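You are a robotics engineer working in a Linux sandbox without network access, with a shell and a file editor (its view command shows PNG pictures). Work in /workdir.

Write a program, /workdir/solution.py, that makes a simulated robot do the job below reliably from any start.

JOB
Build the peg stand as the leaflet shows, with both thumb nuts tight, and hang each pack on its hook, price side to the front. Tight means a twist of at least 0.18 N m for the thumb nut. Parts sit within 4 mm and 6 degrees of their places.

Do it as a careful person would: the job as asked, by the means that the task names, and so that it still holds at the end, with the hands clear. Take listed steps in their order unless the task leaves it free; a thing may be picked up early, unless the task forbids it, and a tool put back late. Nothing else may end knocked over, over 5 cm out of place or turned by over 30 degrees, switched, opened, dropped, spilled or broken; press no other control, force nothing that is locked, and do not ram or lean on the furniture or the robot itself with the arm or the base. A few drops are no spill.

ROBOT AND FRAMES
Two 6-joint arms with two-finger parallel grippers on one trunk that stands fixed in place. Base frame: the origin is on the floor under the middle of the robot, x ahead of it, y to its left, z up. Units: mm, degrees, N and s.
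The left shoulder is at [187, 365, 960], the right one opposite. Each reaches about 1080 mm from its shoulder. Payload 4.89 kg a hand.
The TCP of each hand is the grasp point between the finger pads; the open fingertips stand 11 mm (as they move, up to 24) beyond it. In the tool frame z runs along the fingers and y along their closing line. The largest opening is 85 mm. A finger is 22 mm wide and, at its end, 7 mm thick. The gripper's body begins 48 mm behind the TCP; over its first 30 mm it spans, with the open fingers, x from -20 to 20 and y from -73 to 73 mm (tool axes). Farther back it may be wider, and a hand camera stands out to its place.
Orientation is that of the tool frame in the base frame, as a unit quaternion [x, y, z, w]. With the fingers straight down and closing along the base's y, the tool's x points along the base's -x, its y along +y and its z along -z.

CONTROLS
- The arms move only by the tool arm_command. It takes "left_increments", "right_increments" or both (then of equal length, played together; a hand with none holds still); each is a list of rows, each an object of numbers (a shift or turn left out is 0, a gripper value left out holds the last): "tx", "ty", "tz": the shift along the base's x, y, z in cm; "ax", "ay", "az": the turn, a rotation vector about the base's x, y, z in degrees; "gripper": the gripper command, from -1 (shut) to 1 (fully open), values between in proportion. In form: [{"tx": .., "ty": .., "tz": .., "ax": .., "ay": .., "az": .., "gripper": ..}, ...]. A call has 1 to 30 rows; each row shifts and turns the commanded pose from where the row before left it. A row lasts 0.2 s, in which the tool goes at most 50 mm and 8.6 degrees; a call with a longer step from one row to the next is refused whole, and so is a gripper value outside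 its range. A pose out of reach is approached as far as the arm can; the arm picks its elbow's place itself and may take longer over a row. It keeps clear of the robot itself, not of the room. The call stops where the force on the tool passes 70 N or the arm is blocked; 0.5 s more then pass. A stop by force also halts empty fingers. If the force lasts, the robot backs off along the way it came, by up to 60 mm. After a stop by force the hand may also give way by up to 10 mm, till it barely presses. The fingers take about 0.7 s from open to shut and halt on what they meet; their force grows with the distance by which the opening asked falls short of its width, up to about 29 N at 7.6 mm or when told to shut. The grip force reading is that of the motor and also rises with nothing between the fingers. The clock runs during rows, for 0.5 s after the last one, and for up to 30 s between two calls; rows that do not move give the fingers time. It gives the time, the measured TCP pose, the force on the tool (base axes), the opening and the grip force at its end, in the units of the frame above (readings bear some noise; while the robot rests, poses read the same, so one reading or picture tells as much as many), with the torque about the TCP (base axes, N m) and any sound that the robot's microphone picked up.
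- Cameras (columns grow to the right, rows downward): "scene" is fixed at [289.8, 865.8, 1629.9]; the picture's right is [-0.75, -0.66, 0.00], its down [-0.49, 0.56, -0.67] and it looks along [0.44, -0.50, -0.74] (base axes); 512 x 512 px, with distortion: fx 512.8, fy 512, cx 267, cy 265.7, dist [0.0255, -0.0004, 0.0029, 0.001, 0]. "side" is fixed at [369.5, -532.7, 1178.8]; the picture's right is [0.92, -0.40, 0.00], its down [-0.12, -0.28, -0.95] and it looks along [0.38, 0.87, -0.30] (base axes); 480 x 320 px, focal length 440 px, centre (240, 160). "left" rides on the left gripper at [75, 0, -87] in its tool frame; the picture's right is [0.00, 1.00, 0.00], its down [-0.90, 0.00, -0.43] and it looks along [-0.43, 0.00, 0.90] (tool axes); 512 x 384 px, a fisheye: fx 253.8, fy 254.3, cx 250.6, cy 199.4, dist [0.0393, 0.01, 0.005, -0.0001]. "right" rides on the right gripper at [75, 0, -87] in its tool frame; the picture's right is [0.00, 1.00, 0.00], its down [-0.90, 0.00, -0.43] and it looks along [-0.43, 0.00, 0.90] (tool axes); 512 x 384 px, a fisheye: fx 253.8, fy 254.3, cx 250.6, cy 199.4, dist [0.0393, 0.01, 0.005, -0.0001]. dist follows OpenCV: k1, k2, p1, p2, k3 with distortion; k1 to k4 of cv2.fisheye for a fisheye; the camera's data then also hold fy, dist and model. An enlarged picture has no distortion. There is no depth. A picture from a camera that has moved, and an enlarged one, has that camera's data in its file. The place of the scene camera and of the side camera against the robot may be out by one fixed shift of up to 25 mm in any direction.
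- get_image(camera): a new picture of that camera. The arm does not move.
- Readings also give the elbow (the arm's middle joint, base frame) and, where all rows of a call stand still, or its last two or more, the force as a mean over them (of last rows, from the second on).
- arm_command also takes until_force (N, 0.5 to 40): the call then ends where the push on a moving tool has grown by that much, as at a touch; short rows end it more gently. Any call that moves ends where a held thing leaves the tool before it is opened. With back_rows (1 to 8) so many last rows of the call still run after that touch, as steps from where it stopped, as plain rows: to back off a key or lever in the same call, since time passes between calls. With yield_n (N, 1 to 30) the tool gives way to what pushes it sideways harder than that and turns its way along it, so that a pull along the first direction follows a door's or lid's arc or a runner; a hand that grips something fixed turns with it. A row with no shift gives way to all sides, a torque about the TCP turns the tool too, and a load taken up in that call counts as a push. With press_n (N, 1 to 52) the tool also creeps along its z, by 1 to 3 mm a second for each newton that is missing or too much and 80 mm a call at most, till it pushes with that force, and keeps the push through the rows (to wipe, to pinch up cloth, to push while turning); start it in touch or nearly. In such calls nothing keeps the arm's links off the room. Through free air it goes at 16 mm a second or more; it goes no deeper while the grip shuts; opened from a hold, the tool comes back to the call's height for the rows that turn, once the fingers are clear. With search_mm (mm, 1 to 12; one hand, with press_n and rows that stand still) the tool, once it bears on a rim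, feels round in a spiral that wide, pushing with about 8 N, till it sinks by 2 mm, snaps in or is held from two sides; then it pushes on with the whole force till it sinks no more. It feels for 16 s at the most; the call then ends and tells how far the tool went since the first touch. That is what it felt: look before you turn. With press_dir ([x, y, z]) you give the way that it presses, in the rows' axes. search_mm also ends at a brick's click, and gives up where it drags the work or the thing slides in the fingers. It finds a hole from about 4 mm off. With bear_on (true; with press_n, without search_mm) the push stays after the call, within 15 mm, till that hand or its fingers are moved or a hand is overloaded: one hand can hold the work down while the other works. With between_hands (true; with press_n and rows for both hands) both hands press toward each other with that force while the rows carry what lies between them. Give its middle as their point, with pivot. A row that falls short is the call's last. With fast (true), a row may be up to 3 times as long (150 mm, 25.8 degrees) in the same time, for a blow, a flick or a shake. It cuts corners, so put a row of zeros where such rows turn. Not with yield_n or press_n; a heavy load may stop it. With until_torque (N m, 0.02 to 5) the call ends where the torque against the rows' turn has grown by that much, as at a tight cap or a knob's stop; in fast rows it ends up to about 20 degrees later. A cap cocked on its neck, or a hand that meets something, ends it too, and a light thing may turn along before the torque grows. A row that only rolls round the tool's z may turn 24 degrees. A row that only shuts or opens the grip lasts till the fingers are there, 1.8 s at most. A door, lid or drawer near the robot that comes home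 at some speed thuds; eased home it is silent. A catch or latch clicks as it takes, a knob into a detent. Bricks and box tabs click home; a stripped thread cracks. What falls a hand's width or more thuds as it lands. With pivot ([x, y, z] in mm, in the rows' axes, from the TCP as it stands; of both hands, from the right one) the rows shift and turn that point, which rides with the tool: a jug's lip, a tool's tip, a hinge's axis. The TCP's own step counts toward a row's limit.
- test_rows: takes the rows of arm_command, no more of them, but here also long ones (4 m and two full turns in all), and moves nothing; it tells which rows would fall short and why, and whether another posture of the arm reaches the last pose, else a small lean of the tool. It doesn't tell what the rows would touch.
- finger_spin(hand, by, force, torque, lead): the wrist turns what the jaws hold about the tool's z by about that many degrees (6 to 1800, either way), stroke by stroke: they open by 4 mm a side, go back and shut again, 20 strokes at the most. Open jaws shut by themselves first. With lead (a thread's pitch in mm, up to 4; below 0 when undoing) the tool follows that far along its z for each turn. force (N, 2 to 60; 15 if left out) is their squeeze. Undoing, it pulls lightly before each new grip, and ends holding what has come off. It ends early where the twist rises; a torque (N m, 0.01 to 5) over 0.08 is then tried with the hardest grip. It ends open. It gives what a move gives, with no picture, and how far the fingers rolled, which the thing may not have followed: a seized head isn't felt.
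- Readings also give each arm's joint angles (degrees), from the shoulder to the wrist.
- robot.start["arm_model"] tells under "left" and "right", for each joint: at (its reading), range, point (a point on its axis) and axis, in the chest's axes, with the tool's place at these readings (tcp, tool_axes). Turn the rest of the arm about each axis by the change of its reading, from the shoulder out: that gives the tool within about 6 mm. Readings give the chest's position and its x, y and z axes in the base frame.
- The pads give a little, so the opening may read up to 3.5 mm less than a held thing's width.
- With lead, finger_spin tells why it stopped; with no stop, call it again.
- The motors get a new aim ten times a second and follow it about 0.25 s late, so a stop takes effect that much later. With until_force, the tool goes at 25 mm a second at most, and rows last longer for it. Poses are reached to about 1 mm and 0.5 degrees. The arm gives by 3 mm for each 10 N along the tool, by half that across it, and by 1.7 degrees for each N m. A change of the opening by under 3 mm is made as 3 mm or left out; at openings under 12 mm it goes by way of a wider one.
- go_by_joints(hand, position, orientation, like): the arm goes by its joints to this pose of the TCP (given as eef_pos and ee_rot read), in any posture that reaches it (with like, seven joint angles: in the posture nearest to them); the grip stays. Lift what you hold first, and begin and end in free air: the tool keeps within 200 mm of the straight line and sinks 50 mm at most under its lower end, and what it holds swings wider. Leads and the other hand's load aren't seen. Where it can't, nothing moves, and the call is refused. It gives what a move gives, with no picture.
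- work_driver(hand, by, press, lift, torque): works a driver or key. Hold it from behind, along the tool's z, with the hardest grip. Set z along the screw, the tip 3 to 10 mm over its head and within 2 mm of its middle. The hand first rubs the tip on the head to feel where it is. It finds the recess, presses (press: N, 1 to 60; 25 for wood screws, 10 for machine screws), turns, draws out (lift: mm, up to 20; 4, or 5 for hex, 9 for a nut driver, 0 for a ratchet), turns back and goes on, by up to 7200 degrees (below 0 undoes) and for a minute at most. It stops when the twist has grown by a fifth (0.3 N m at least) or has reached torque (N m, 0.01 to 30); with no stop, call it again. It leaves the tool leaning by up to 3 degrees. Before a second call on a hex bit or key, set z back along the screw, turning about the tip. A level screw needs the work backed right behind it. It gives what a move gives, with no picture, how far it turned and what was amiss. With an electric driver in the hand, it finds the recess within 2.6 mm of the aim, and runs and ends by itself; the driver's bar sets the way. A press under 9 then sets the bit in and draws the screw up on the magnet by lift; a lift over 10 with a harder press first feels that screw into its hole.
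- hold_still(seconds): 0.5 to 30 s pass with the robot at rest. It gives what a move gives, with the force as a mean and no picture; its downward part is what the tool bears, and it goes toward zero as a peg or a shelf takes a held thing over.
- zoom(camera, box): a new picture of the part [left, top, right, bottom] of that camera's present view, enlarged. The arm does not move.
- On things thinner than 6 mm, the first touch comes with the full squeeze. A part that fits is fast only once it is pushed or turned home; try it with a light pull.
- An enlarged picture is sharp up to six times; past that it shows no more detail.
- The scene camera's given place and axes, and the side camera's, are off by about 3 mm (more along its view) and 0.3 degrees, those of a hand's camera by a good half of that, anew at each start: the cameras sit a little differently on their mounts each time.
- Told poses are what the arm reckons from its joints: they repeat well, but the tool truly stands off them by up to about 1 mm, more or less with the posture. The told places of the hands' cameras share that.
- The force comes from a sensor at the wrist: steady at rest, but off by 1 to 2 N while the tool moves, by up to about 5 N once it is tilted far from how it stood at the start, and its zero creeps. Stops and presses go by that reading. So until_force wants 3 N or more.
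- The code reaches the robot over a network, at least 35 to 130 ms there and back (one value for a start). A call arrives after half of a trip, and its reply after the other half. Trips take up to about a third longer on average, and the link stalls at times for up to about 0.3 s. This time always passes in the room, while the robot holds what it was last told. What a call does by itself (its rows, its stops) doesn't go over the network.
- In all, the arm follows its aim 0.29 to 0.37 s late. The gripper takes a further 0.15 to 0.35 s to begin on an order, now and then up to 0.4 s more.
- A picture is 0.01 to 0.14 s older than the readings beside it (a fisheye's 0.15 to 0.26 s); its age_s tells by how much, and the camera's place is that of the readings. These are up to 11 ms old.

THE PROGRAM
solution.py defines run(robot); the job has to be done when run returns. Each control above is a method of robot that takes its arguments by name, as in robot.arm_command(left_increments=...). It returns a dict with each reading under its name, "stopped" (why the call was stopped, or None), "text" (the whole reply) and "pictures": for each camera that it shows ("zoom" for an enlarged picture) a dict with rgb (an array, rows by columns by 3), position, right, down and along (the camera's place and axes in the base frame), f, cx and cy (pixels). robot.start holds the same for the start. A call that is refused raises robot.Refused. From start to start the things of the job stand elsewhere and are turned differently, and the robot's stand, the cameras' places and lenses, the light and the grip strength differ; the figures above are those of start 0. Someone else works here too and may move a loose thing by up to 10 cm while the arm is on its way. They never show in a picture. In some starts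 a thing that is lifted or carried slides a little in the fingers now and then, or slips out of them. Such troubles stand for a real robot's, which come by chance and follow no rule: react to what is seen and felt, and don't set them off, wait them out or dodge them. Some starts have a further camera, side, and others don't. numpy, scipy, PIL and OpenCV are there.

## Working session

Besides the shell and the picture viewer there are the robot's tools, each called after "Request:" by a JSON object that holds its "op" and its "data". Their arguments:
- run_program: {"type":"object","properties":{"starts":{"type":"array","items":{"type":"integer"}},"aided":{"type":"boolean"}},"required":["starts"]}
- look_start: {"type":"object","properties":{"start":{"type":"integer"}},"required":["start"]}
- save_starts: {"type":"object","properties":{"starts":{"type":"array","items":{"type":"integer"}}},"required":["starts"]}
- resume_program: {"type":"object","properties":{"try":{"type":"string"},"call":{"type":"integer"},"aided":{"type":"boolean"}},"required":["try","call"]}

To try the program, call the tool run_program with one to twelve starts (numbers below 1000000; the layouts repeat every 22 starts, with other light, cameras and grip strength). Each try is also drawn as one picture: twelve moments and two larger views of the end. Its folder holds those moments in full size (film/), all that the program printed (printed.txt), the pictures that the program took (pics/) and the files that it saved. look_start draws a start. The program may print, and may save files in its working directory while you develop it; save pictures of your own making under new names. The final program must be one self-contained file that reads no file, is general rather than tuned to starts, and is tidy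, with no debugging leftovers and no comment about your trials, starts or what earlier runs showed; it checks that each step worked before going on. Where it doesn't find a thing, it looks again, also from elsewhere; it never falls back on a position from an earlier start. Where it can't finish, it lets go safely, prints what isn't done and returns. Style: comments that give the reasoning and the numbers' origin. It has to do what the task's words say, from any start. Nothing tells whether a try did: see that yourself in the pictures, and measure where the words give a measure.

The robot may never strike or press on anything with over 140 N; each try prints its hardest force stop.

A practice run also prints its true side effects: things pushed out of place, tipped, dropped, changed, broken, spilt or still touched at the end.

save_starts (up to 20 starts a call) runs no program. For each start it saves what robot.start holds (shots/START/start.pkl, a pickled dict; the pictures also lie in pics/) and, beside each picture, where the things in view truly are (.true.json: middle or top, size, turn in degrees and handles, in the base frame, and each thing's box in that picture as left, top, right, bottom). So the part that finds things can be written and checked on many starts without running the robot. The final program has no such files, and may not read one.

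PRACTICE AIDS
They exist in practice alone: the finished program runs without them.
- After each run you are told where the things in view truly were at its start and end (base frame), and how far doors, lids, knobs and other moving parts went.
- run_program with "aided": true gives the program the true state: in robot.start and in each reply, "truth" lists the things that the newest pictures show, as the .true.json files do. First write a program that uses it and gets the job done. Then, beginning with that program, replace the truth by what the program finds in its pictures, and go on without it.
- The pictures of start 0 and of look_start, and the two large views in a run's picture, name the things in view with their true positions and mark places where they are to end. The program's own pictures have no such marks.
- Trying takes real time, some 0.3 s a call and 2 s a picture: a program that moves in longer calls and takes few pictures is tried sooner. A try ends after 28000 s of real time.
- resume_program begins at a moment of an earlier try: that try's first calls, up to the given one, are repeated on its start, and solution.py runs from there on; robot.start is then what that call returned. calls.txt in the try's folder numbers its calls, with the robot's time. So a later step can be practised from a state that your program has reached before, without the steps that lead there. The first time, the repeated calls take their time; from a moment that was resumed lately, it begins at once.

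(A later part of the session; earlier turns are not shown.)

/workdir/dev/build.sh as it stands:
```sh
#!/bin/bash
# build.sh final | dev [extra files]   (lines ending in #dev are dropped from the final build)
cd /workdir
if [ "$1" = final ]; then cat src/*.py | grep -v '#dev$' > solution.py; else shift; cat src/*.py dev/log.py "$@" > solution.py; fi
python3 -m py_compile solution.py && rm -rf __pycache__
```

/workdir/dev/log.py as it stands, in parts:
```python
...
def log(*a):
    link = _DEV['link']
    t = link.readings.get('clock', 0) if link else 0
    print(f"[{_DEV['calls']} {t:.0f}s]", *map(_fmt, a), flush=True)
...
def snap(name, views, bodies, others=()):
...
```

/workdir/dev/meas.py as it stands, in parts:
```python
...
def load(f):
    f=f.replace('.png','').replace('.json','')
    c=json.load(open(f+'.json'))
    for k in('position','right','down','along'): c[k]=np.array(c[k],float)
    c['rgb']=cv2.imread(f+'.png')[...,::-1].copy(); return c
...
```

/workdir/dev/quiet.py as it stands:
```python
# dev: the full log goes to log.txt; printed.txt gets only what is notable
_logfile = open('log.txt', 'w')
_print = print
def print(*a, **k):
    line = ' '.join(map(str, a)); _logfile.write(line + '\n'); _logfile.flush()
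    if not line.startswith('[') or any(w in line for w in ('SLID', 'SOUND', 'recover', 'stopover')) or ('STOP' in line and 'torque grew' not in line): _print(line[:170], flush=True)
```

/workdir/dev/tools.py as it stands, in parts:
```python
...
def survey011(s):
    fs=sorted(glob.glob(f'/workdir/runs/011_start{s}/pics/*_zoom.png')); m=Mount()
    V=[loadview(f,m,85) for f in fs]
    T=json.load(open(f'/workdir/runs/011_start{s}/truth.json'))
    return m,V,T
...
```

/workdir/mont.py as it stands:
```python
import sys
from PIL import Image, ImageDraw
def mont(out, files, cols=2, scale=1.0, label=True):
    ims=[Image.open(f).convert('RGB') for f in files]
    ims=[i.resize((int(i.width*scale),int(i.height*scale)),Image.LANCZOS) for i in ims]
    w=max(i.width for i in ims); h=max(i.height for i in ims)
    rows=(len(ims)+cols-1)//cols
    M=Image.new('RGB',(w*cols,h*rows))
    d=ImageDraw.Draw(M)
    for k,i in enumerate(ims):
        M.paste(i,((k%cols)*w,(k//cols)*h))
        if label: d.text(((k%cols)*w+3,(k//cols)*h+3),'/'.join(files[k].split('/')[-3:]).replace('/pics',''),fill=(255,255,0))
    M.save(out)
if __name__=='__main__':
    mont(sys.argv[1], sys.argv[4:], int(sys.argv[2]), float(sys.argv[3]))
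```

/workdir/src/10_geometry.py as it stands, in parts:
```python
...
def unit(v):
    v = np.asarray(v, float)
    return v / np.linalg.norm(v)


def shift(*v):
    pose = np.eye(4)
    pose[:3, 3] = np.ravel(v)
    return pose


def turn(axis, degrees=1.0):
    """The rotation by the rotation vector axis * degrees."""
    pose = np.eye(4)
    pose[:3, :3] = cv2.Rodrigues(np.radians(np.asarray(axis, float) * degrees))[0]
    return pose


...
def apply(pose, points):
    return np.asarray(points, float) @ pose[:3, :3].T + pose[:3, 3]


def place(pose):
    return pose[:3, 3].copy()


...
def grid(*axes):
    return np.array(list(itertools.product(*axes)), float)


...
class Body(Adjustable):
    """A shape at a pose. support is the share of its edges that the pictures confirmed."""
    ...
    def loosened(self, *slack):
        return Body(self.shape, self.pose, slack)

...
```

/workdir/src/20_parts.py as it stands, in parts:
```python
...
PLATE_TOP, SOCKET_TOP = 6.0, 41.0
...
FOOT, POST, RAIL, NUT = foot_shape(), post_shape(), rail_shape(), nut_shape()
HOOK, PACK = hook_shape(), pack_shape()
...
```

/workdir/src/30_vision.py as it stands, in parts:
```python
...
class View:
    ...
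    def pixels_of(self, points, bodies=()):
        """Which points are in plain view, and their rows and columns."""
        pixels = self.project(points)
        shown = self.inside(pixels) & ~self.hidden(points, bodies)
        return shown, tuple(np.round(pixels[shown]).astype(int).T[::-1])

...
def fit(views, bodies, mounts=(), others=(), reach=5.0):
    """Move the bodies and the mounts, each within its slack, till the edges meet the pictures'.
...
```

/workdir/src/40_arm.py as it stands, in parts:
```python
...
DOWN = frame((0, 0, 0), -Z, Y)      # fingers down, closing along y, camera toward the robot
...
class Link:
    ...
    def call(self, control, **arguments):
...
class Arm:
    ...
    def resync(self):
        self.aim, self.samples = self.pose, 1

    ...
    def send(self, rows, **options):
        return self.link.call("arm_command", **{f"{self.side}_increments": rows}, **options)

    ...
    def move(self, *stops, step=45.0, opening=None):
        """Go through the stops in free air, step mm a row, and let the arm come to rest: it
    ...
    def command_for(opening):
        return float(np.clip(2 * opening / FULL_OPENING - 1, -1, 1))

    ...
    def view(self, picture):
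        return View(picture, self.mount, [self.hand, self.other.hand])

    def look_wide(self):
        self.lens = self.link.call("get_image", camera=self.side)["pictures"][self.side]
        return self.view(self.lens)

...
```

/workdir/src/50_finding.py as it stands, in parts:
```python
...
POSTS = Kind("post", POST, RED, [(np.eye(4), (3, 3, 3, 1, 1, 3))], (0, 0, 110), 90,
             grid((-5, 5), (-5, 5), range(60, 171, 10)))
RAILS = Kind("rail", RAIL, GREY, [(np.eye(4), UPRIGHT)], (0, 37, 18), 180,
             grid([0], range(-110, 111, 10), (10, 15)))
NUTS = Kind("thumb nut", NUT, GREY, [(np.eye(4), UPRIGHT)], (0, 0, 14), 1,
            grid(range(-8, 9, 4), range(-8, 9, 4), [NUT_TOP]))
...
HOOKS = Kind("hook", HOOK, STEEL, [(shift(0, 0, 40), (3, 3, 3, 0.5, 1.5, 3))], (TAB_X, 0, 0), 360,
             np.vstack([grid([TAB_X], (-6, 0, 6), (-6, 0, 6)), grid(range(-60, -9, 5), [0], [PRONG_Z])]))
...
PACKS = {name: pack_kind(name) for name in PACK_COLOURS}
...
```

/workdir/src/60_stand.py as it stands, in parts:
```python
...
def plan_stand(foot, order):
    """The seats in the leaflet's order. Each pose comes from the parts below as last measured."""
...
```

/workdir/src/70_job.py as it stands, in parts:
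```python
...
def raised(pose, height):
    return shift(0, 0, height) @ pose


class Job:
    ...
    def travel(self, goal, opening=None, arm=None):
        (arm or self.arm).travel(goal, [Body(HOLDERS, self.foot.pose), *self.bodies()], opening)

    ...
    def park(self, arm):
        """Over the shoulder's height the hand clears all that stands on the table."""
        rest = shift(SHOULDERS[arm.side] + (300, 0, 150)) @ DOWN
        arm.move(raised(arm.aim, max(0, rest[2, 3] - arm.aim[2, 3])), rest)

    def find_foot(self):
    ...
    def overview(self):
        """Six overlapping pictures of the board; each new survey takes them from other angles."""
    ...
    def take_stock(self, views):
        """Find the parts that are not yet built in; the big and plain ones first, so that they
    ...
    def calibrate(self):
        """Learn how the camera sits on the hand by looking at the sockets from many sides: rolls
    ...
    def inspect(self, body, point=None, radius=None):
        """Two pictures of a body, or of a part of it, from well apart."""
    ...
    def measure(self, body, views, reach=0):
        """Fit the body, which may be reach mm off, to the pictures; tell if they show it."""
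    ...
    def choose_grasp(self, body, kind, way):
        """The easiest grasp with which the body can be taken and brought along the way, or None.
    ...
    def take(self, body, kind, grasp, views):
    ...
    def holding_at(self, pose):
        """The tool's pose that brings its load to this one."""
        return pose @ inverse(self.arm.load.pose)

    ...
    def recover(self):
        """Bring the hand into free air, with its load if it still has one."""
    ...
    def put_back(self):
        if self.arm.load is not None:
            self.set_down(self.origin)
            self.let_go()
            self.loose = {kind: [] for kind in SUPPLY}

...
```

View /tmp/a.png

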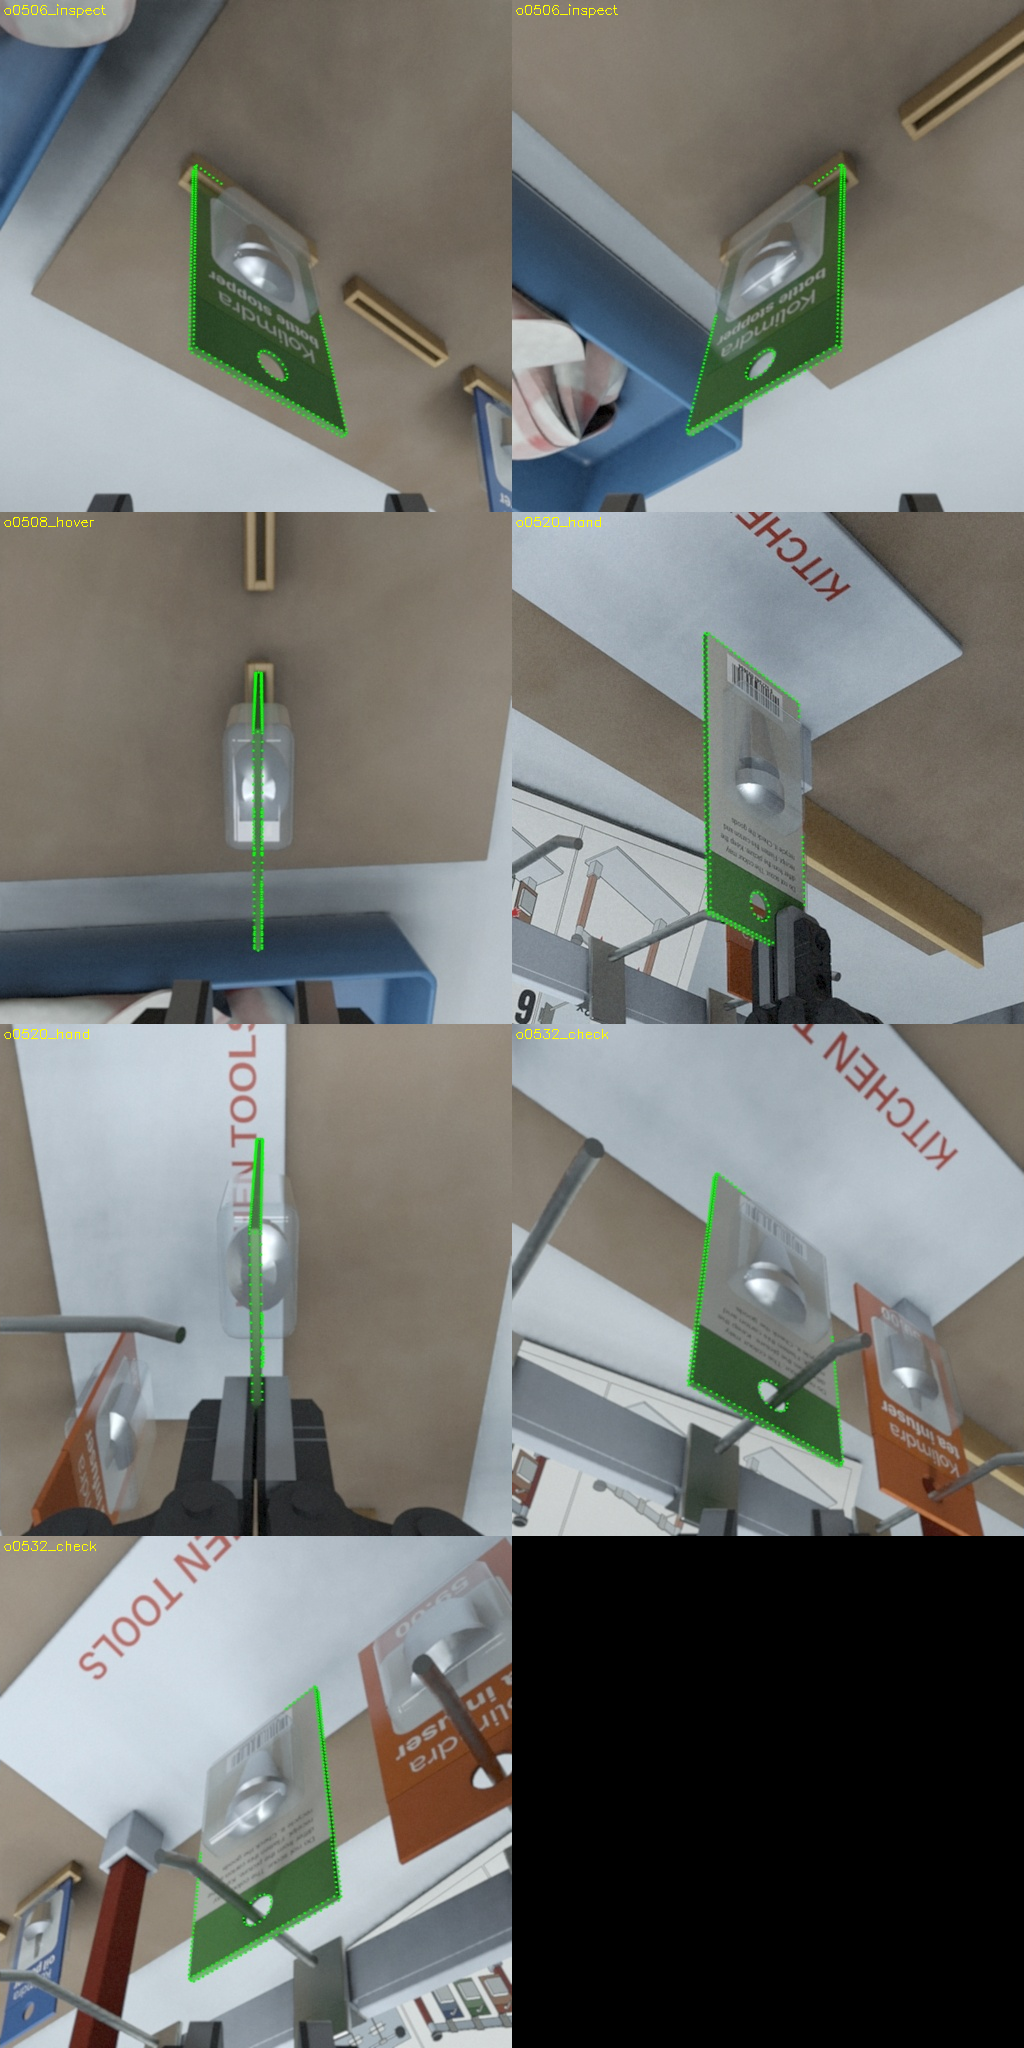

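```bash
cd /workdir && for s in 0 1 3 4 5 6; do d=runs/018_start$s; echo $s $(ls -l --time-style=full-iso $d/pics | sed -n '2p;$p' | awk '{print $7}') $(stat -c %y $d/log.txt) $(tail -1 $d/calls.txt | cut -c1-60); done; grep -vE "stroke|more|checkpoint|helper" runs/018_start3/log.txt | cut -c1-220 | sed -n 14,30p; sed -n 78,90p runs/018_start3/calls.txt | cut -c1-200
```

```text
0 00:00:00.000000000 00:00:00.000000000 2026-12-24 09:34:30.075640304 +0000 466 993.9 s arm_command
1 00:00:00.000000000 00:00:00.000000000 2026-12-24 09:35:57.951636357 +0000 521 1080.4 s arm_command
3 00:00:00.000000000 00:00:00.000000000 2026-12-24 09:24:33.483667096 +0000 169 439.8 s arm_command
4 00:00:00.000000000 00:00:00.000000000 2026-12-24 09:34:51.347639349 +0000 492 986.6 s arm_command
5 00:00:00.000000000 00:00:00.000000000 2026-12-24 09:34:54.575639204 +0000 498 1010.3 s arm_command
6 00:00:00.000000000 00:00:00.000000000 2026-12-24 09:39:19.191627320 +0000 563 1233.0 s arm_command
[64 123s] in hand  [-0.  -0.2  0. ] 0.76 [-0.3  0.2  0.3] 0.74 [859.5 499.7 898.7] s0.76 err[-0.5 -1.3  0.4]
[66 130s] peck [0. 0.] True 1.20 [ 0.7 -0.3  1.1]
[73 144s] check left post True [-0.5  0.4  0.6  0.   0.1 -0.2] [859.6 499.5 860. ] s0.73 err[-0.4 -0.5  0.6]
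[77 152s] inspected right post [709.9 699.3 854. ] s0.67 err[-0.1 -0.7  0.6] 0.97
[79 156s] hover 0.77 [709.8 699.2 853.8] s0.70 err[-0.2 -0.8  0.4]
[82 163s] gripped 15.80 [710.  699.3 917.4]r[  -0.5 -179.8    0.1]
[84 169s] STOP stopped in row 7 (left hand): the held thing left the tool; the commanded pose is now the measured one
right post: a move stopped in row 7 (left hand): the held thing left the tool; the commanded pose is now the measured one
[85 170s] recover [798.7 426.5 986. ]r[  0.2 180.   -0.4] 0.00 True [('and post', [746.0, 443.0, 757.0], -2.0, 90), ('and post', [860.0, 500.0, 860.0], -90.0, 0)]
[100 191s] stock post
[100 191s] stock orange pack [855.9  66.6 808.5] s0.82 err[ 0.9 -1.4  3.5];
[100 191s] stock green pack [855.9 -20.6 808.2] s0.85 err[ 0.9 -1.6  3.2];
[100 191s] stock blue pack [855.6 153.5 809.3] s0.77 err[ 0.6 -1.5  4.3];
[100 191s] stock rail [668.6 370.8 762. ] s0.66 err[-0.4 -1.2  1. ];
[100 191s] stock thumb nut [714.9  44.  757.8] s0.70 err[-0.1 -1.   0.8]; [714.8 129.  758. ] s0.69 err[-0.2 -1.   1. ];
[100 191s] stock hook [861.1 668.6 784.6] s0.57 err[ 0.1 -1.4  3.6]; [862.8 593.3 783.3] s0.55 err[ 1.8 -1.7  2.3]; [861.8 743.4 784.7] s0.47 err[ 0.8 -1.6  3.7];
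right post: no post is to be seen
78 155.9 s arm_command
79 156.0 s zoom
80 158.0 s arm_command
81 161.1 s arm_command
82 162.6 s arm_command
83 166.4 s arm_command
84 168.6 s arm_command
85 169.9 s arm_command
86 171.7 s arm_command
87 174.2 s arm_command
88 175.9 s arm_command
89 178.3 s arm_command
90 178.3 s zoom
```

View /workdir/runs/018_start3/film.png

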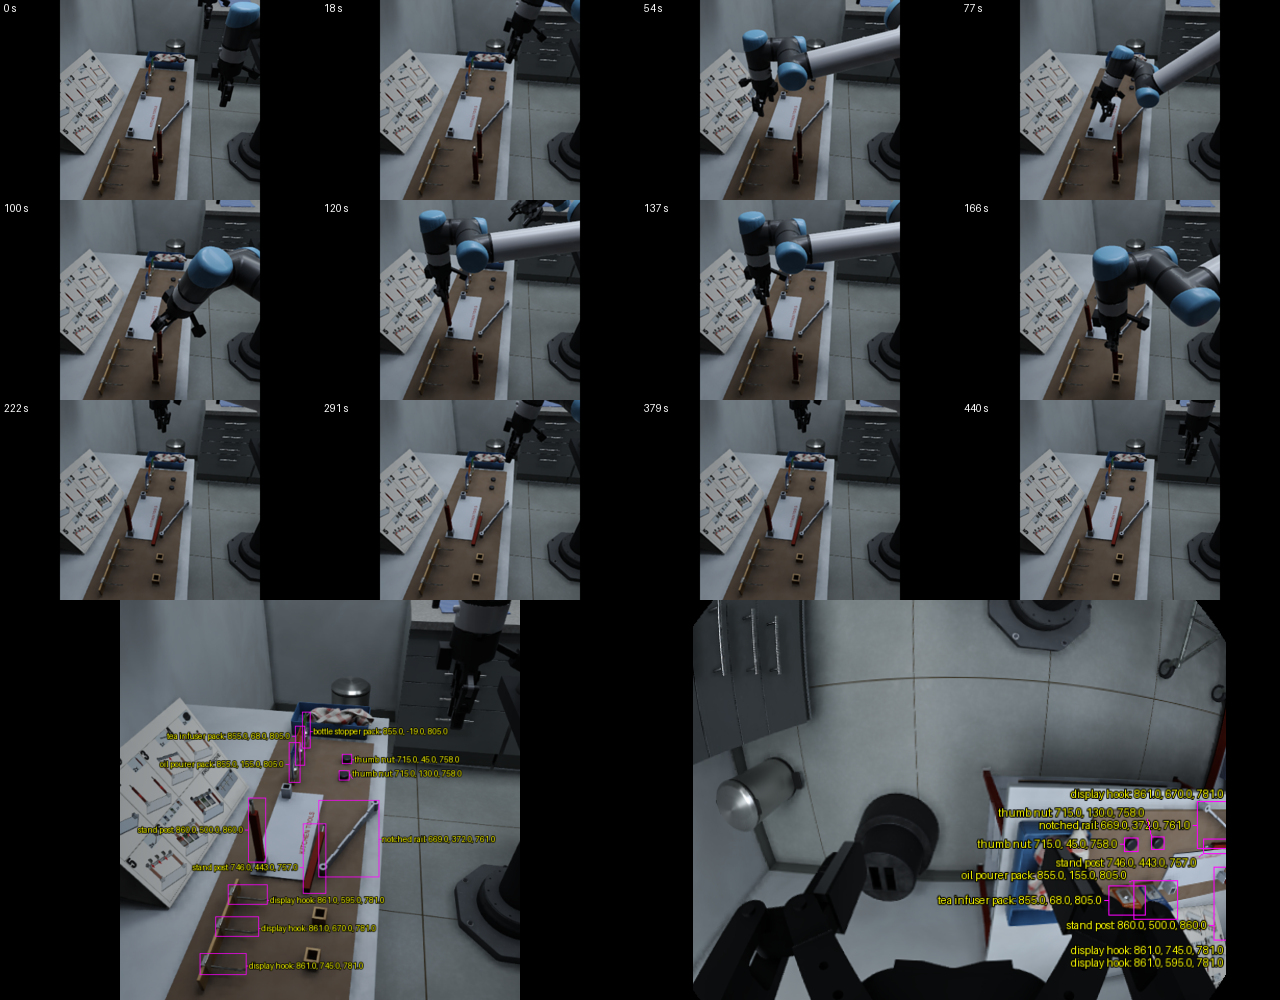

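```bash
cd /workdir && python3 - <<'E'
import json,glob
f=glob.glob('/workdir/shots/1/pics/*scene.true.json')[0]
T=json.load(open(f)); T=T if isinstance(T,list) else T.get('things',T)
for t in T: print({k:v for k,v in t.items() if k!='box'})
E
grep -vE "stroke|more|checkpoint|helper" runs/018_start1/log.txt | cut -c1-200 | tail -32 | head -14; ls runs/018_start1/*.pkl | grep state | tail -9
```

```text
{'name': 'stand post', 'centre': [710.0, 700.0, 854.0], 'size': [16.0, 16.0, 211.0], 'yaw': -90.0, 'tilt': 0, 'foot_top_z': [749.0, 960.0]}
{'name': 'stand post', 'centre': [710.0, 610.0, 854.0], 'size': [16.0, 16.0, 211.0], 'yaw': -90.0, 'tilt': 0, 'foot_top_z': [749.0, 960.0]}
{'name': 'notched rail', 'centre': [697.0, 372.0, 761.0], 'size': [279.0, 19.0, 25.0], 'yaw': 81.0, 'tilt': 0, 'foot_top_z': [749.0, 774.0]}
{'name': 'display hook', 'centre': [861.0, 745.0, 781.0], 'size': [20.0, 79.0, 38.0], 'yaw': -90.0, 'tilt': 1, 'foot_top_z': [761.0, 801.0]}
{'name': 'tea infuser pack', 'centre': [858.0, 68.0, 805.0], 'size': [56.0, 22.0, 112.0], 'yaw': -90.0, 'tilt': 3, 'foot_top_z': [748.0, 861.0]}
{'name': 'display hook', 'centre': [861.0, 670.0, 781.0], 'size': [20.0, 79.0, 38.0], 'yaw': -90.0, 'tilt': 1, 'foot_top_z': [761.0, 801.0]}
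{'name': 'bottle stopper pack', 'centre': [899.0, -22.0, 760.0], 'size': [56.0, 22.0, 112.0], 'yaw': -90.0, 'tilt': 92, 'foot_top_z': [747.0, 774.0]}
{'name': 'display hook', 'centre': [861.0, 595.0, 781.0], 'size': [20.0, 79.0, 38.0], 'yaw': -90.0, 'tilt': 1, 'foot_top_z': [761.0, 801.0]}
{'name': 'oil pourer pack', 'centre': [897.0, 162.0, 763.0], 'size': [56.0, 22.0, 112.0], 'yaw': 91.0, 'tilt': 104, 'foot_top_z': [739.0, 787.0]}
{'name': 'thumb nut', 'centre': [707.0, 150.0, 758.0], 'size': [30.0, 30.0, 18.0], 'yaw': 17.0, 'tilt': 0, 'foot_top_z': [749.0, 767.0]}
{'name': 'thumb nut', 'centre': [715.0, 45.0, 758.0], 'size': [30.0, 30.0, 18.0], 'yaw': -90.0, 'tilt': 0, 'foot_top_z': [749.0, 767.0]}
{'name': 'tea towel', 'centre': [773.0, -147.0, 780.0], 'corners': [[853.0, -117.0, 745.0], [651.0, -112.0, 789.0], [643.0, -135.0, 797.0], [892.0, -175.0, 756.0]], 'top_z': 832.0, 'own_corners': [[745.0, -114.0, 745.0], [868.0, -192.0, 745.0], [837.0, -108.0, 745.0], [672.0, -121.0, 745.0]], 'lies_open': 0.17}
{'name': 'blue towel tub', 'centre': [790.0, -165.0, 767.0], 'size': [140.0, 260.0, 55.0], 'yaw': -90.0, 'tilt': 0, 'foot_top_z': [740.0, 795.0]}
{'name': 'brown work board', 'centre': [795.0, 370.0, 764.0], 'size': [880.0, 320.0, 49.0], 'yaw': -90.0, 'tilt': 0, 'foot_top_z': [740.0, 789.0]}
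{'name': 'stand foot', 'centre': [823.0, 370.0, 769.0], 'size': [300.0, 125.0, 41.0], 'yaw': -90.0, 'tilt': 0, 'foot_top_z': [749.0, 790.0]}
[446 887s] inspected green pack [696.1 329.  761.1] s0.70 err[-0.9  0.   1.1] 0.99
[448 892s] hover 0.63 [696.  329.  761.2] s0.68 err[-1.   0.   1.2]
[451 899s] gripped 40.00 [691.1 329.  788.8]r[  -0.1 -160.    -0.1]
[457 911s] in hand  [-1.4 -0.3 -0.5] 0.73 [-1.4 -0.2 -0.6] 0.73 [757.3 368.2 897.1] s0.73 err[-0.7 -0.8  1.1]
[460 914s] in hand  [ 0.1 -0.5 -0. ] 0.75 [ 0.1 -0.4 -0.1] 0.74 [770.7 368.7 895.4] s0.75 err[-1.3 -0.3  1.4]
[464 922s] in hand  [-0.1 -0.2  0.2] 0.72 [-0.1 -0.1  0.2] 0.72 [824.8 368.8 889.5] s0.72 err[-1.2 -0.2  1.5]
[472 939s] check green pack True [ 0.1  0.1  0.5 -0.  -0.1  0.2] [826.3 369.2 886.3] s0.65 err[0.3 0.2 0.3]
[476 948s] inspected blue pack [896.7 161.8 764.8] s0.77 err[-1.3 -0.2  1.8] 0.99
[476 948s] stopover [740.9 329.7 760.3]r[-127.3   -0.  -127.3] [ 26.7   0.  -62.3]r[ 115.7   -0.  -137.9]
blue pack: there is no clear way for the arm
[477 960s] recover [814.1 191.3 917.4]r[ 24.2 138.4  -9. ] 52.00 False []
[484 972s] inspected blue pack [896.7 161.7 764.4] s0.76 err[-1.3 -0.3  1.4] 0.99
[484 972s] stopover [740.9 329.7 760.3]r[-127.3   -0.  -127.3] [ 26.7   0.  -62.3]r[ 115.7   -0.  -137.9]
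blue pack: there is no clear way for the arm
runs/018_start1/state0397.pkl
runs/018_start1/state0427.pkl
runs/018_start1/state0472.pkl
runs/018_start1/state0480.pkl
runs/018_start1/state0488.pkl
runs/018_start1/state0496.pkl
runs/018_start1/state0504.pkl
runs/018_start1/state0512.pkl
runs/018_start1/state0520.pkl
```

```bash
cd /workdir && ls shots/1/pics/ && python3 mont.py /tmp/a.png 2 1.3 shots/1/pics/000_scene.png shots/0/pics/000_side.png
```

```text
000_left.json
000_left.png
000_left.true.json
000_right.json
000_right.png
000_right.true.json
000_scene.json
000_scene.png
000_scene.true.json
000_side.json
000_side.png
000_side.true.json
```

View /tmp/a.png

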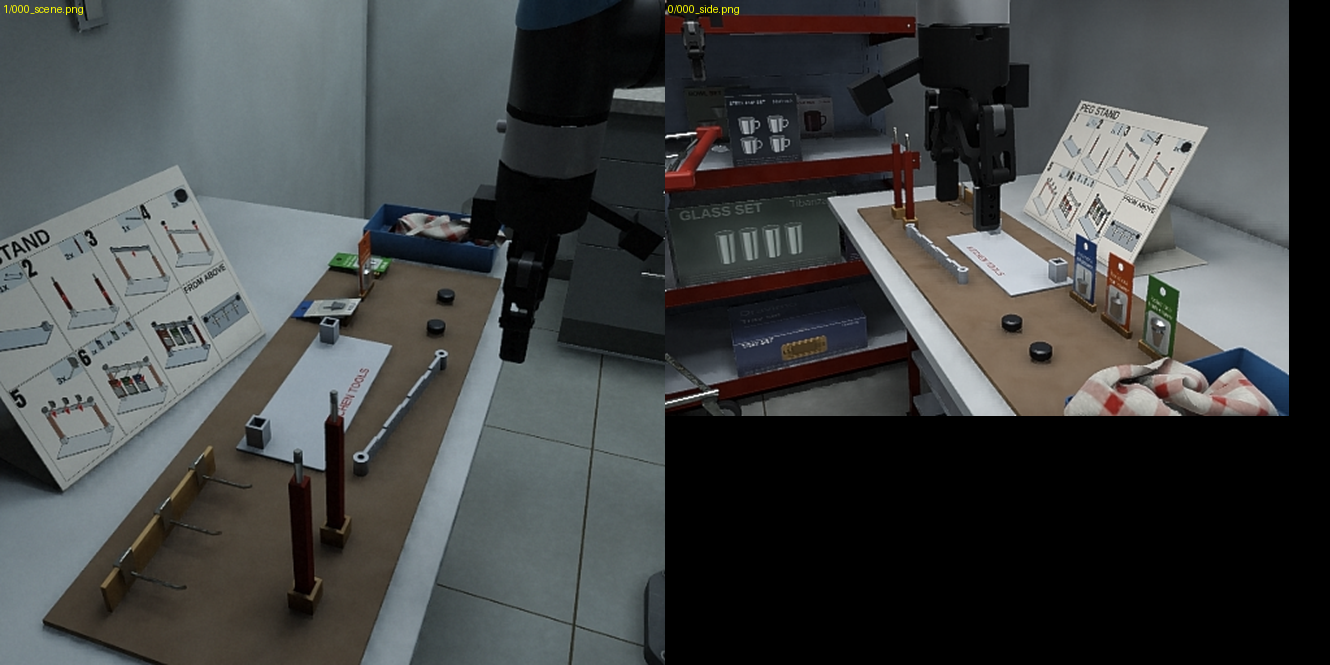

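```bash
cd /workdir && cat > dev/drops.py <<'E'
# dev: let parts fall from carry height and photograph them (data for the hunt)
def run(robot):
    import json
    job = Job(robot); arm = job.arm
    rng = np.random.default_rng(int(abs(hash(robot.start['pictures']['scene']['rgb'][::50, ::50].tobytes().hex()[:40].__len__()) + int(robot.start['pictures']['scene']['rgb'].sum())) % 2**31))
    job.park(job.helper); job.foot = job.find_foot(); views = job.overview()
    job.foot = job.foot.loosened(4, 4, 5, 0.05, 0.05, 1); fit(views, [job.foot], [arm.mount], reach=10)
    plate = apply(job.foot.pose, grid(range(-50, 10, 5), range(-100, 101, 10), [PLATE_TOP]))
    grey = np.median(np.vstack([view.rgb[view.pixels_of(plate)[1]] for view in views]), axis=0); arm.mount.grey = grey / grey.mean()
    job.seats = plan_stand(job.foot, list(PACKS)); job.take_stock(views); job.calibrate()
    snap('survey', views, [job.foot])
    names = list(PACKS); rng.shuffle(names)
    todo = [NUTS, NUTS, HOOKS, HOOKS, PACKS[names[0]], RAILS, POSTS]
    for kind in todo:
        try:
            if not job.loose[kind]: continue
            body = job.loose[kind][0]; views = job.inspect(body)
            if not job.measure(body, views, 12): job.loose[kind].remove(body); continue
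            grasp = job.choose_grasp(body, kind, [raised(body.pose, 30)])
            if grasp is None: job.loose[kind].remove(body); continue
            job.take(body, kind, grasp, views)
            h = {POSTS: 70, RAILS: rng.uniform(80, 240), NUTS: rng.uniform(80, 240), HOOKS: rng.uniform(100, 250)}.get(kind, 180)
            y = {POSTS: rng.uniform(350, 600), RAILS: rng.uniform(330, 410), NUTS: rng.uniform(60, 450), HOOKS: rng.uniform(300, 520)}.get(kind, rng.uniform(0, 250))
            to = np.array([rng.uniform(730, 830), y, 749 + h]); way = unit(to - place(body.pose)); way[2] = abs(way[2]) * .5
            pose = shift(to - 50 * way) @ turn(Z, rng.uniform(-25, 25)) @ shift(-place(body.pose)) @ body.pose
            job.travel(job.holding_at(pose))
            row = dict(zip(('tx', 'ty', 'tz'), map(float, way * rng.uniform(1, 2.5))))
            arm.send([dict(row, gripper=arm.command_for(grasp.width + 14))] + [row] * 4 + [{}] * 6); arm.load = None; arm.resync()
            arm.move(raised(arm.aim, 40))
        except Trouble as t:
            log('trouble', kind.name, t); job.recover(); job.put_back()
    job.loose[RAILS] = []
    for k in range(2):
        views = job.overview(); snap('survey', views, [job.foot])
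    seen = {}
    for cam in ('scene',):
        T = job.link.call('get_image', camera=cam)['truth']
    job.travel(job.foot.pose @ shift(-100, 0, 360) @ DOWN); T2 = job.link.call('get_image', camera='left')['truth']
    T = {(t['name'], tuple(t['centre'])): t for t in T + T2 if 'centre' in t}
    json.dump(list(T.values()), open('truth.json', 'w'))
    out = []
    for (name, c), t in T.items():
        shape = [s for s, n in ((POST, 'post'), (RAIL, 'rail'), (NUT, 'nut'), (HOOK, 'hook'), (PACK, 'pack')) if n in name.split()]
        if not shape or (shape[0] in (POST, PACK) and t['tilt'] < 10) or (shape[0] is HOOK and c[2] > 778 and t['tilt'] < 3): continue
        out.append(f"{name.split()[-1]}{[int(v) for v in c]}t{t['tilt']}".replace(' ', ''))
        try:
            b = Body(shape[0], shift(np.array(c) + rng.normal(0, 2, 3) - shape[0].middle)); snap('fallen', job.inspect(b), [b], [job.foot])
        except Trouble as e: log('trouble', e)
    print(*out[:4]); print(*out[4:])
E
dev/build.sh dev dev/quiet.py dev/drops.py
```

```text
(no output)
```

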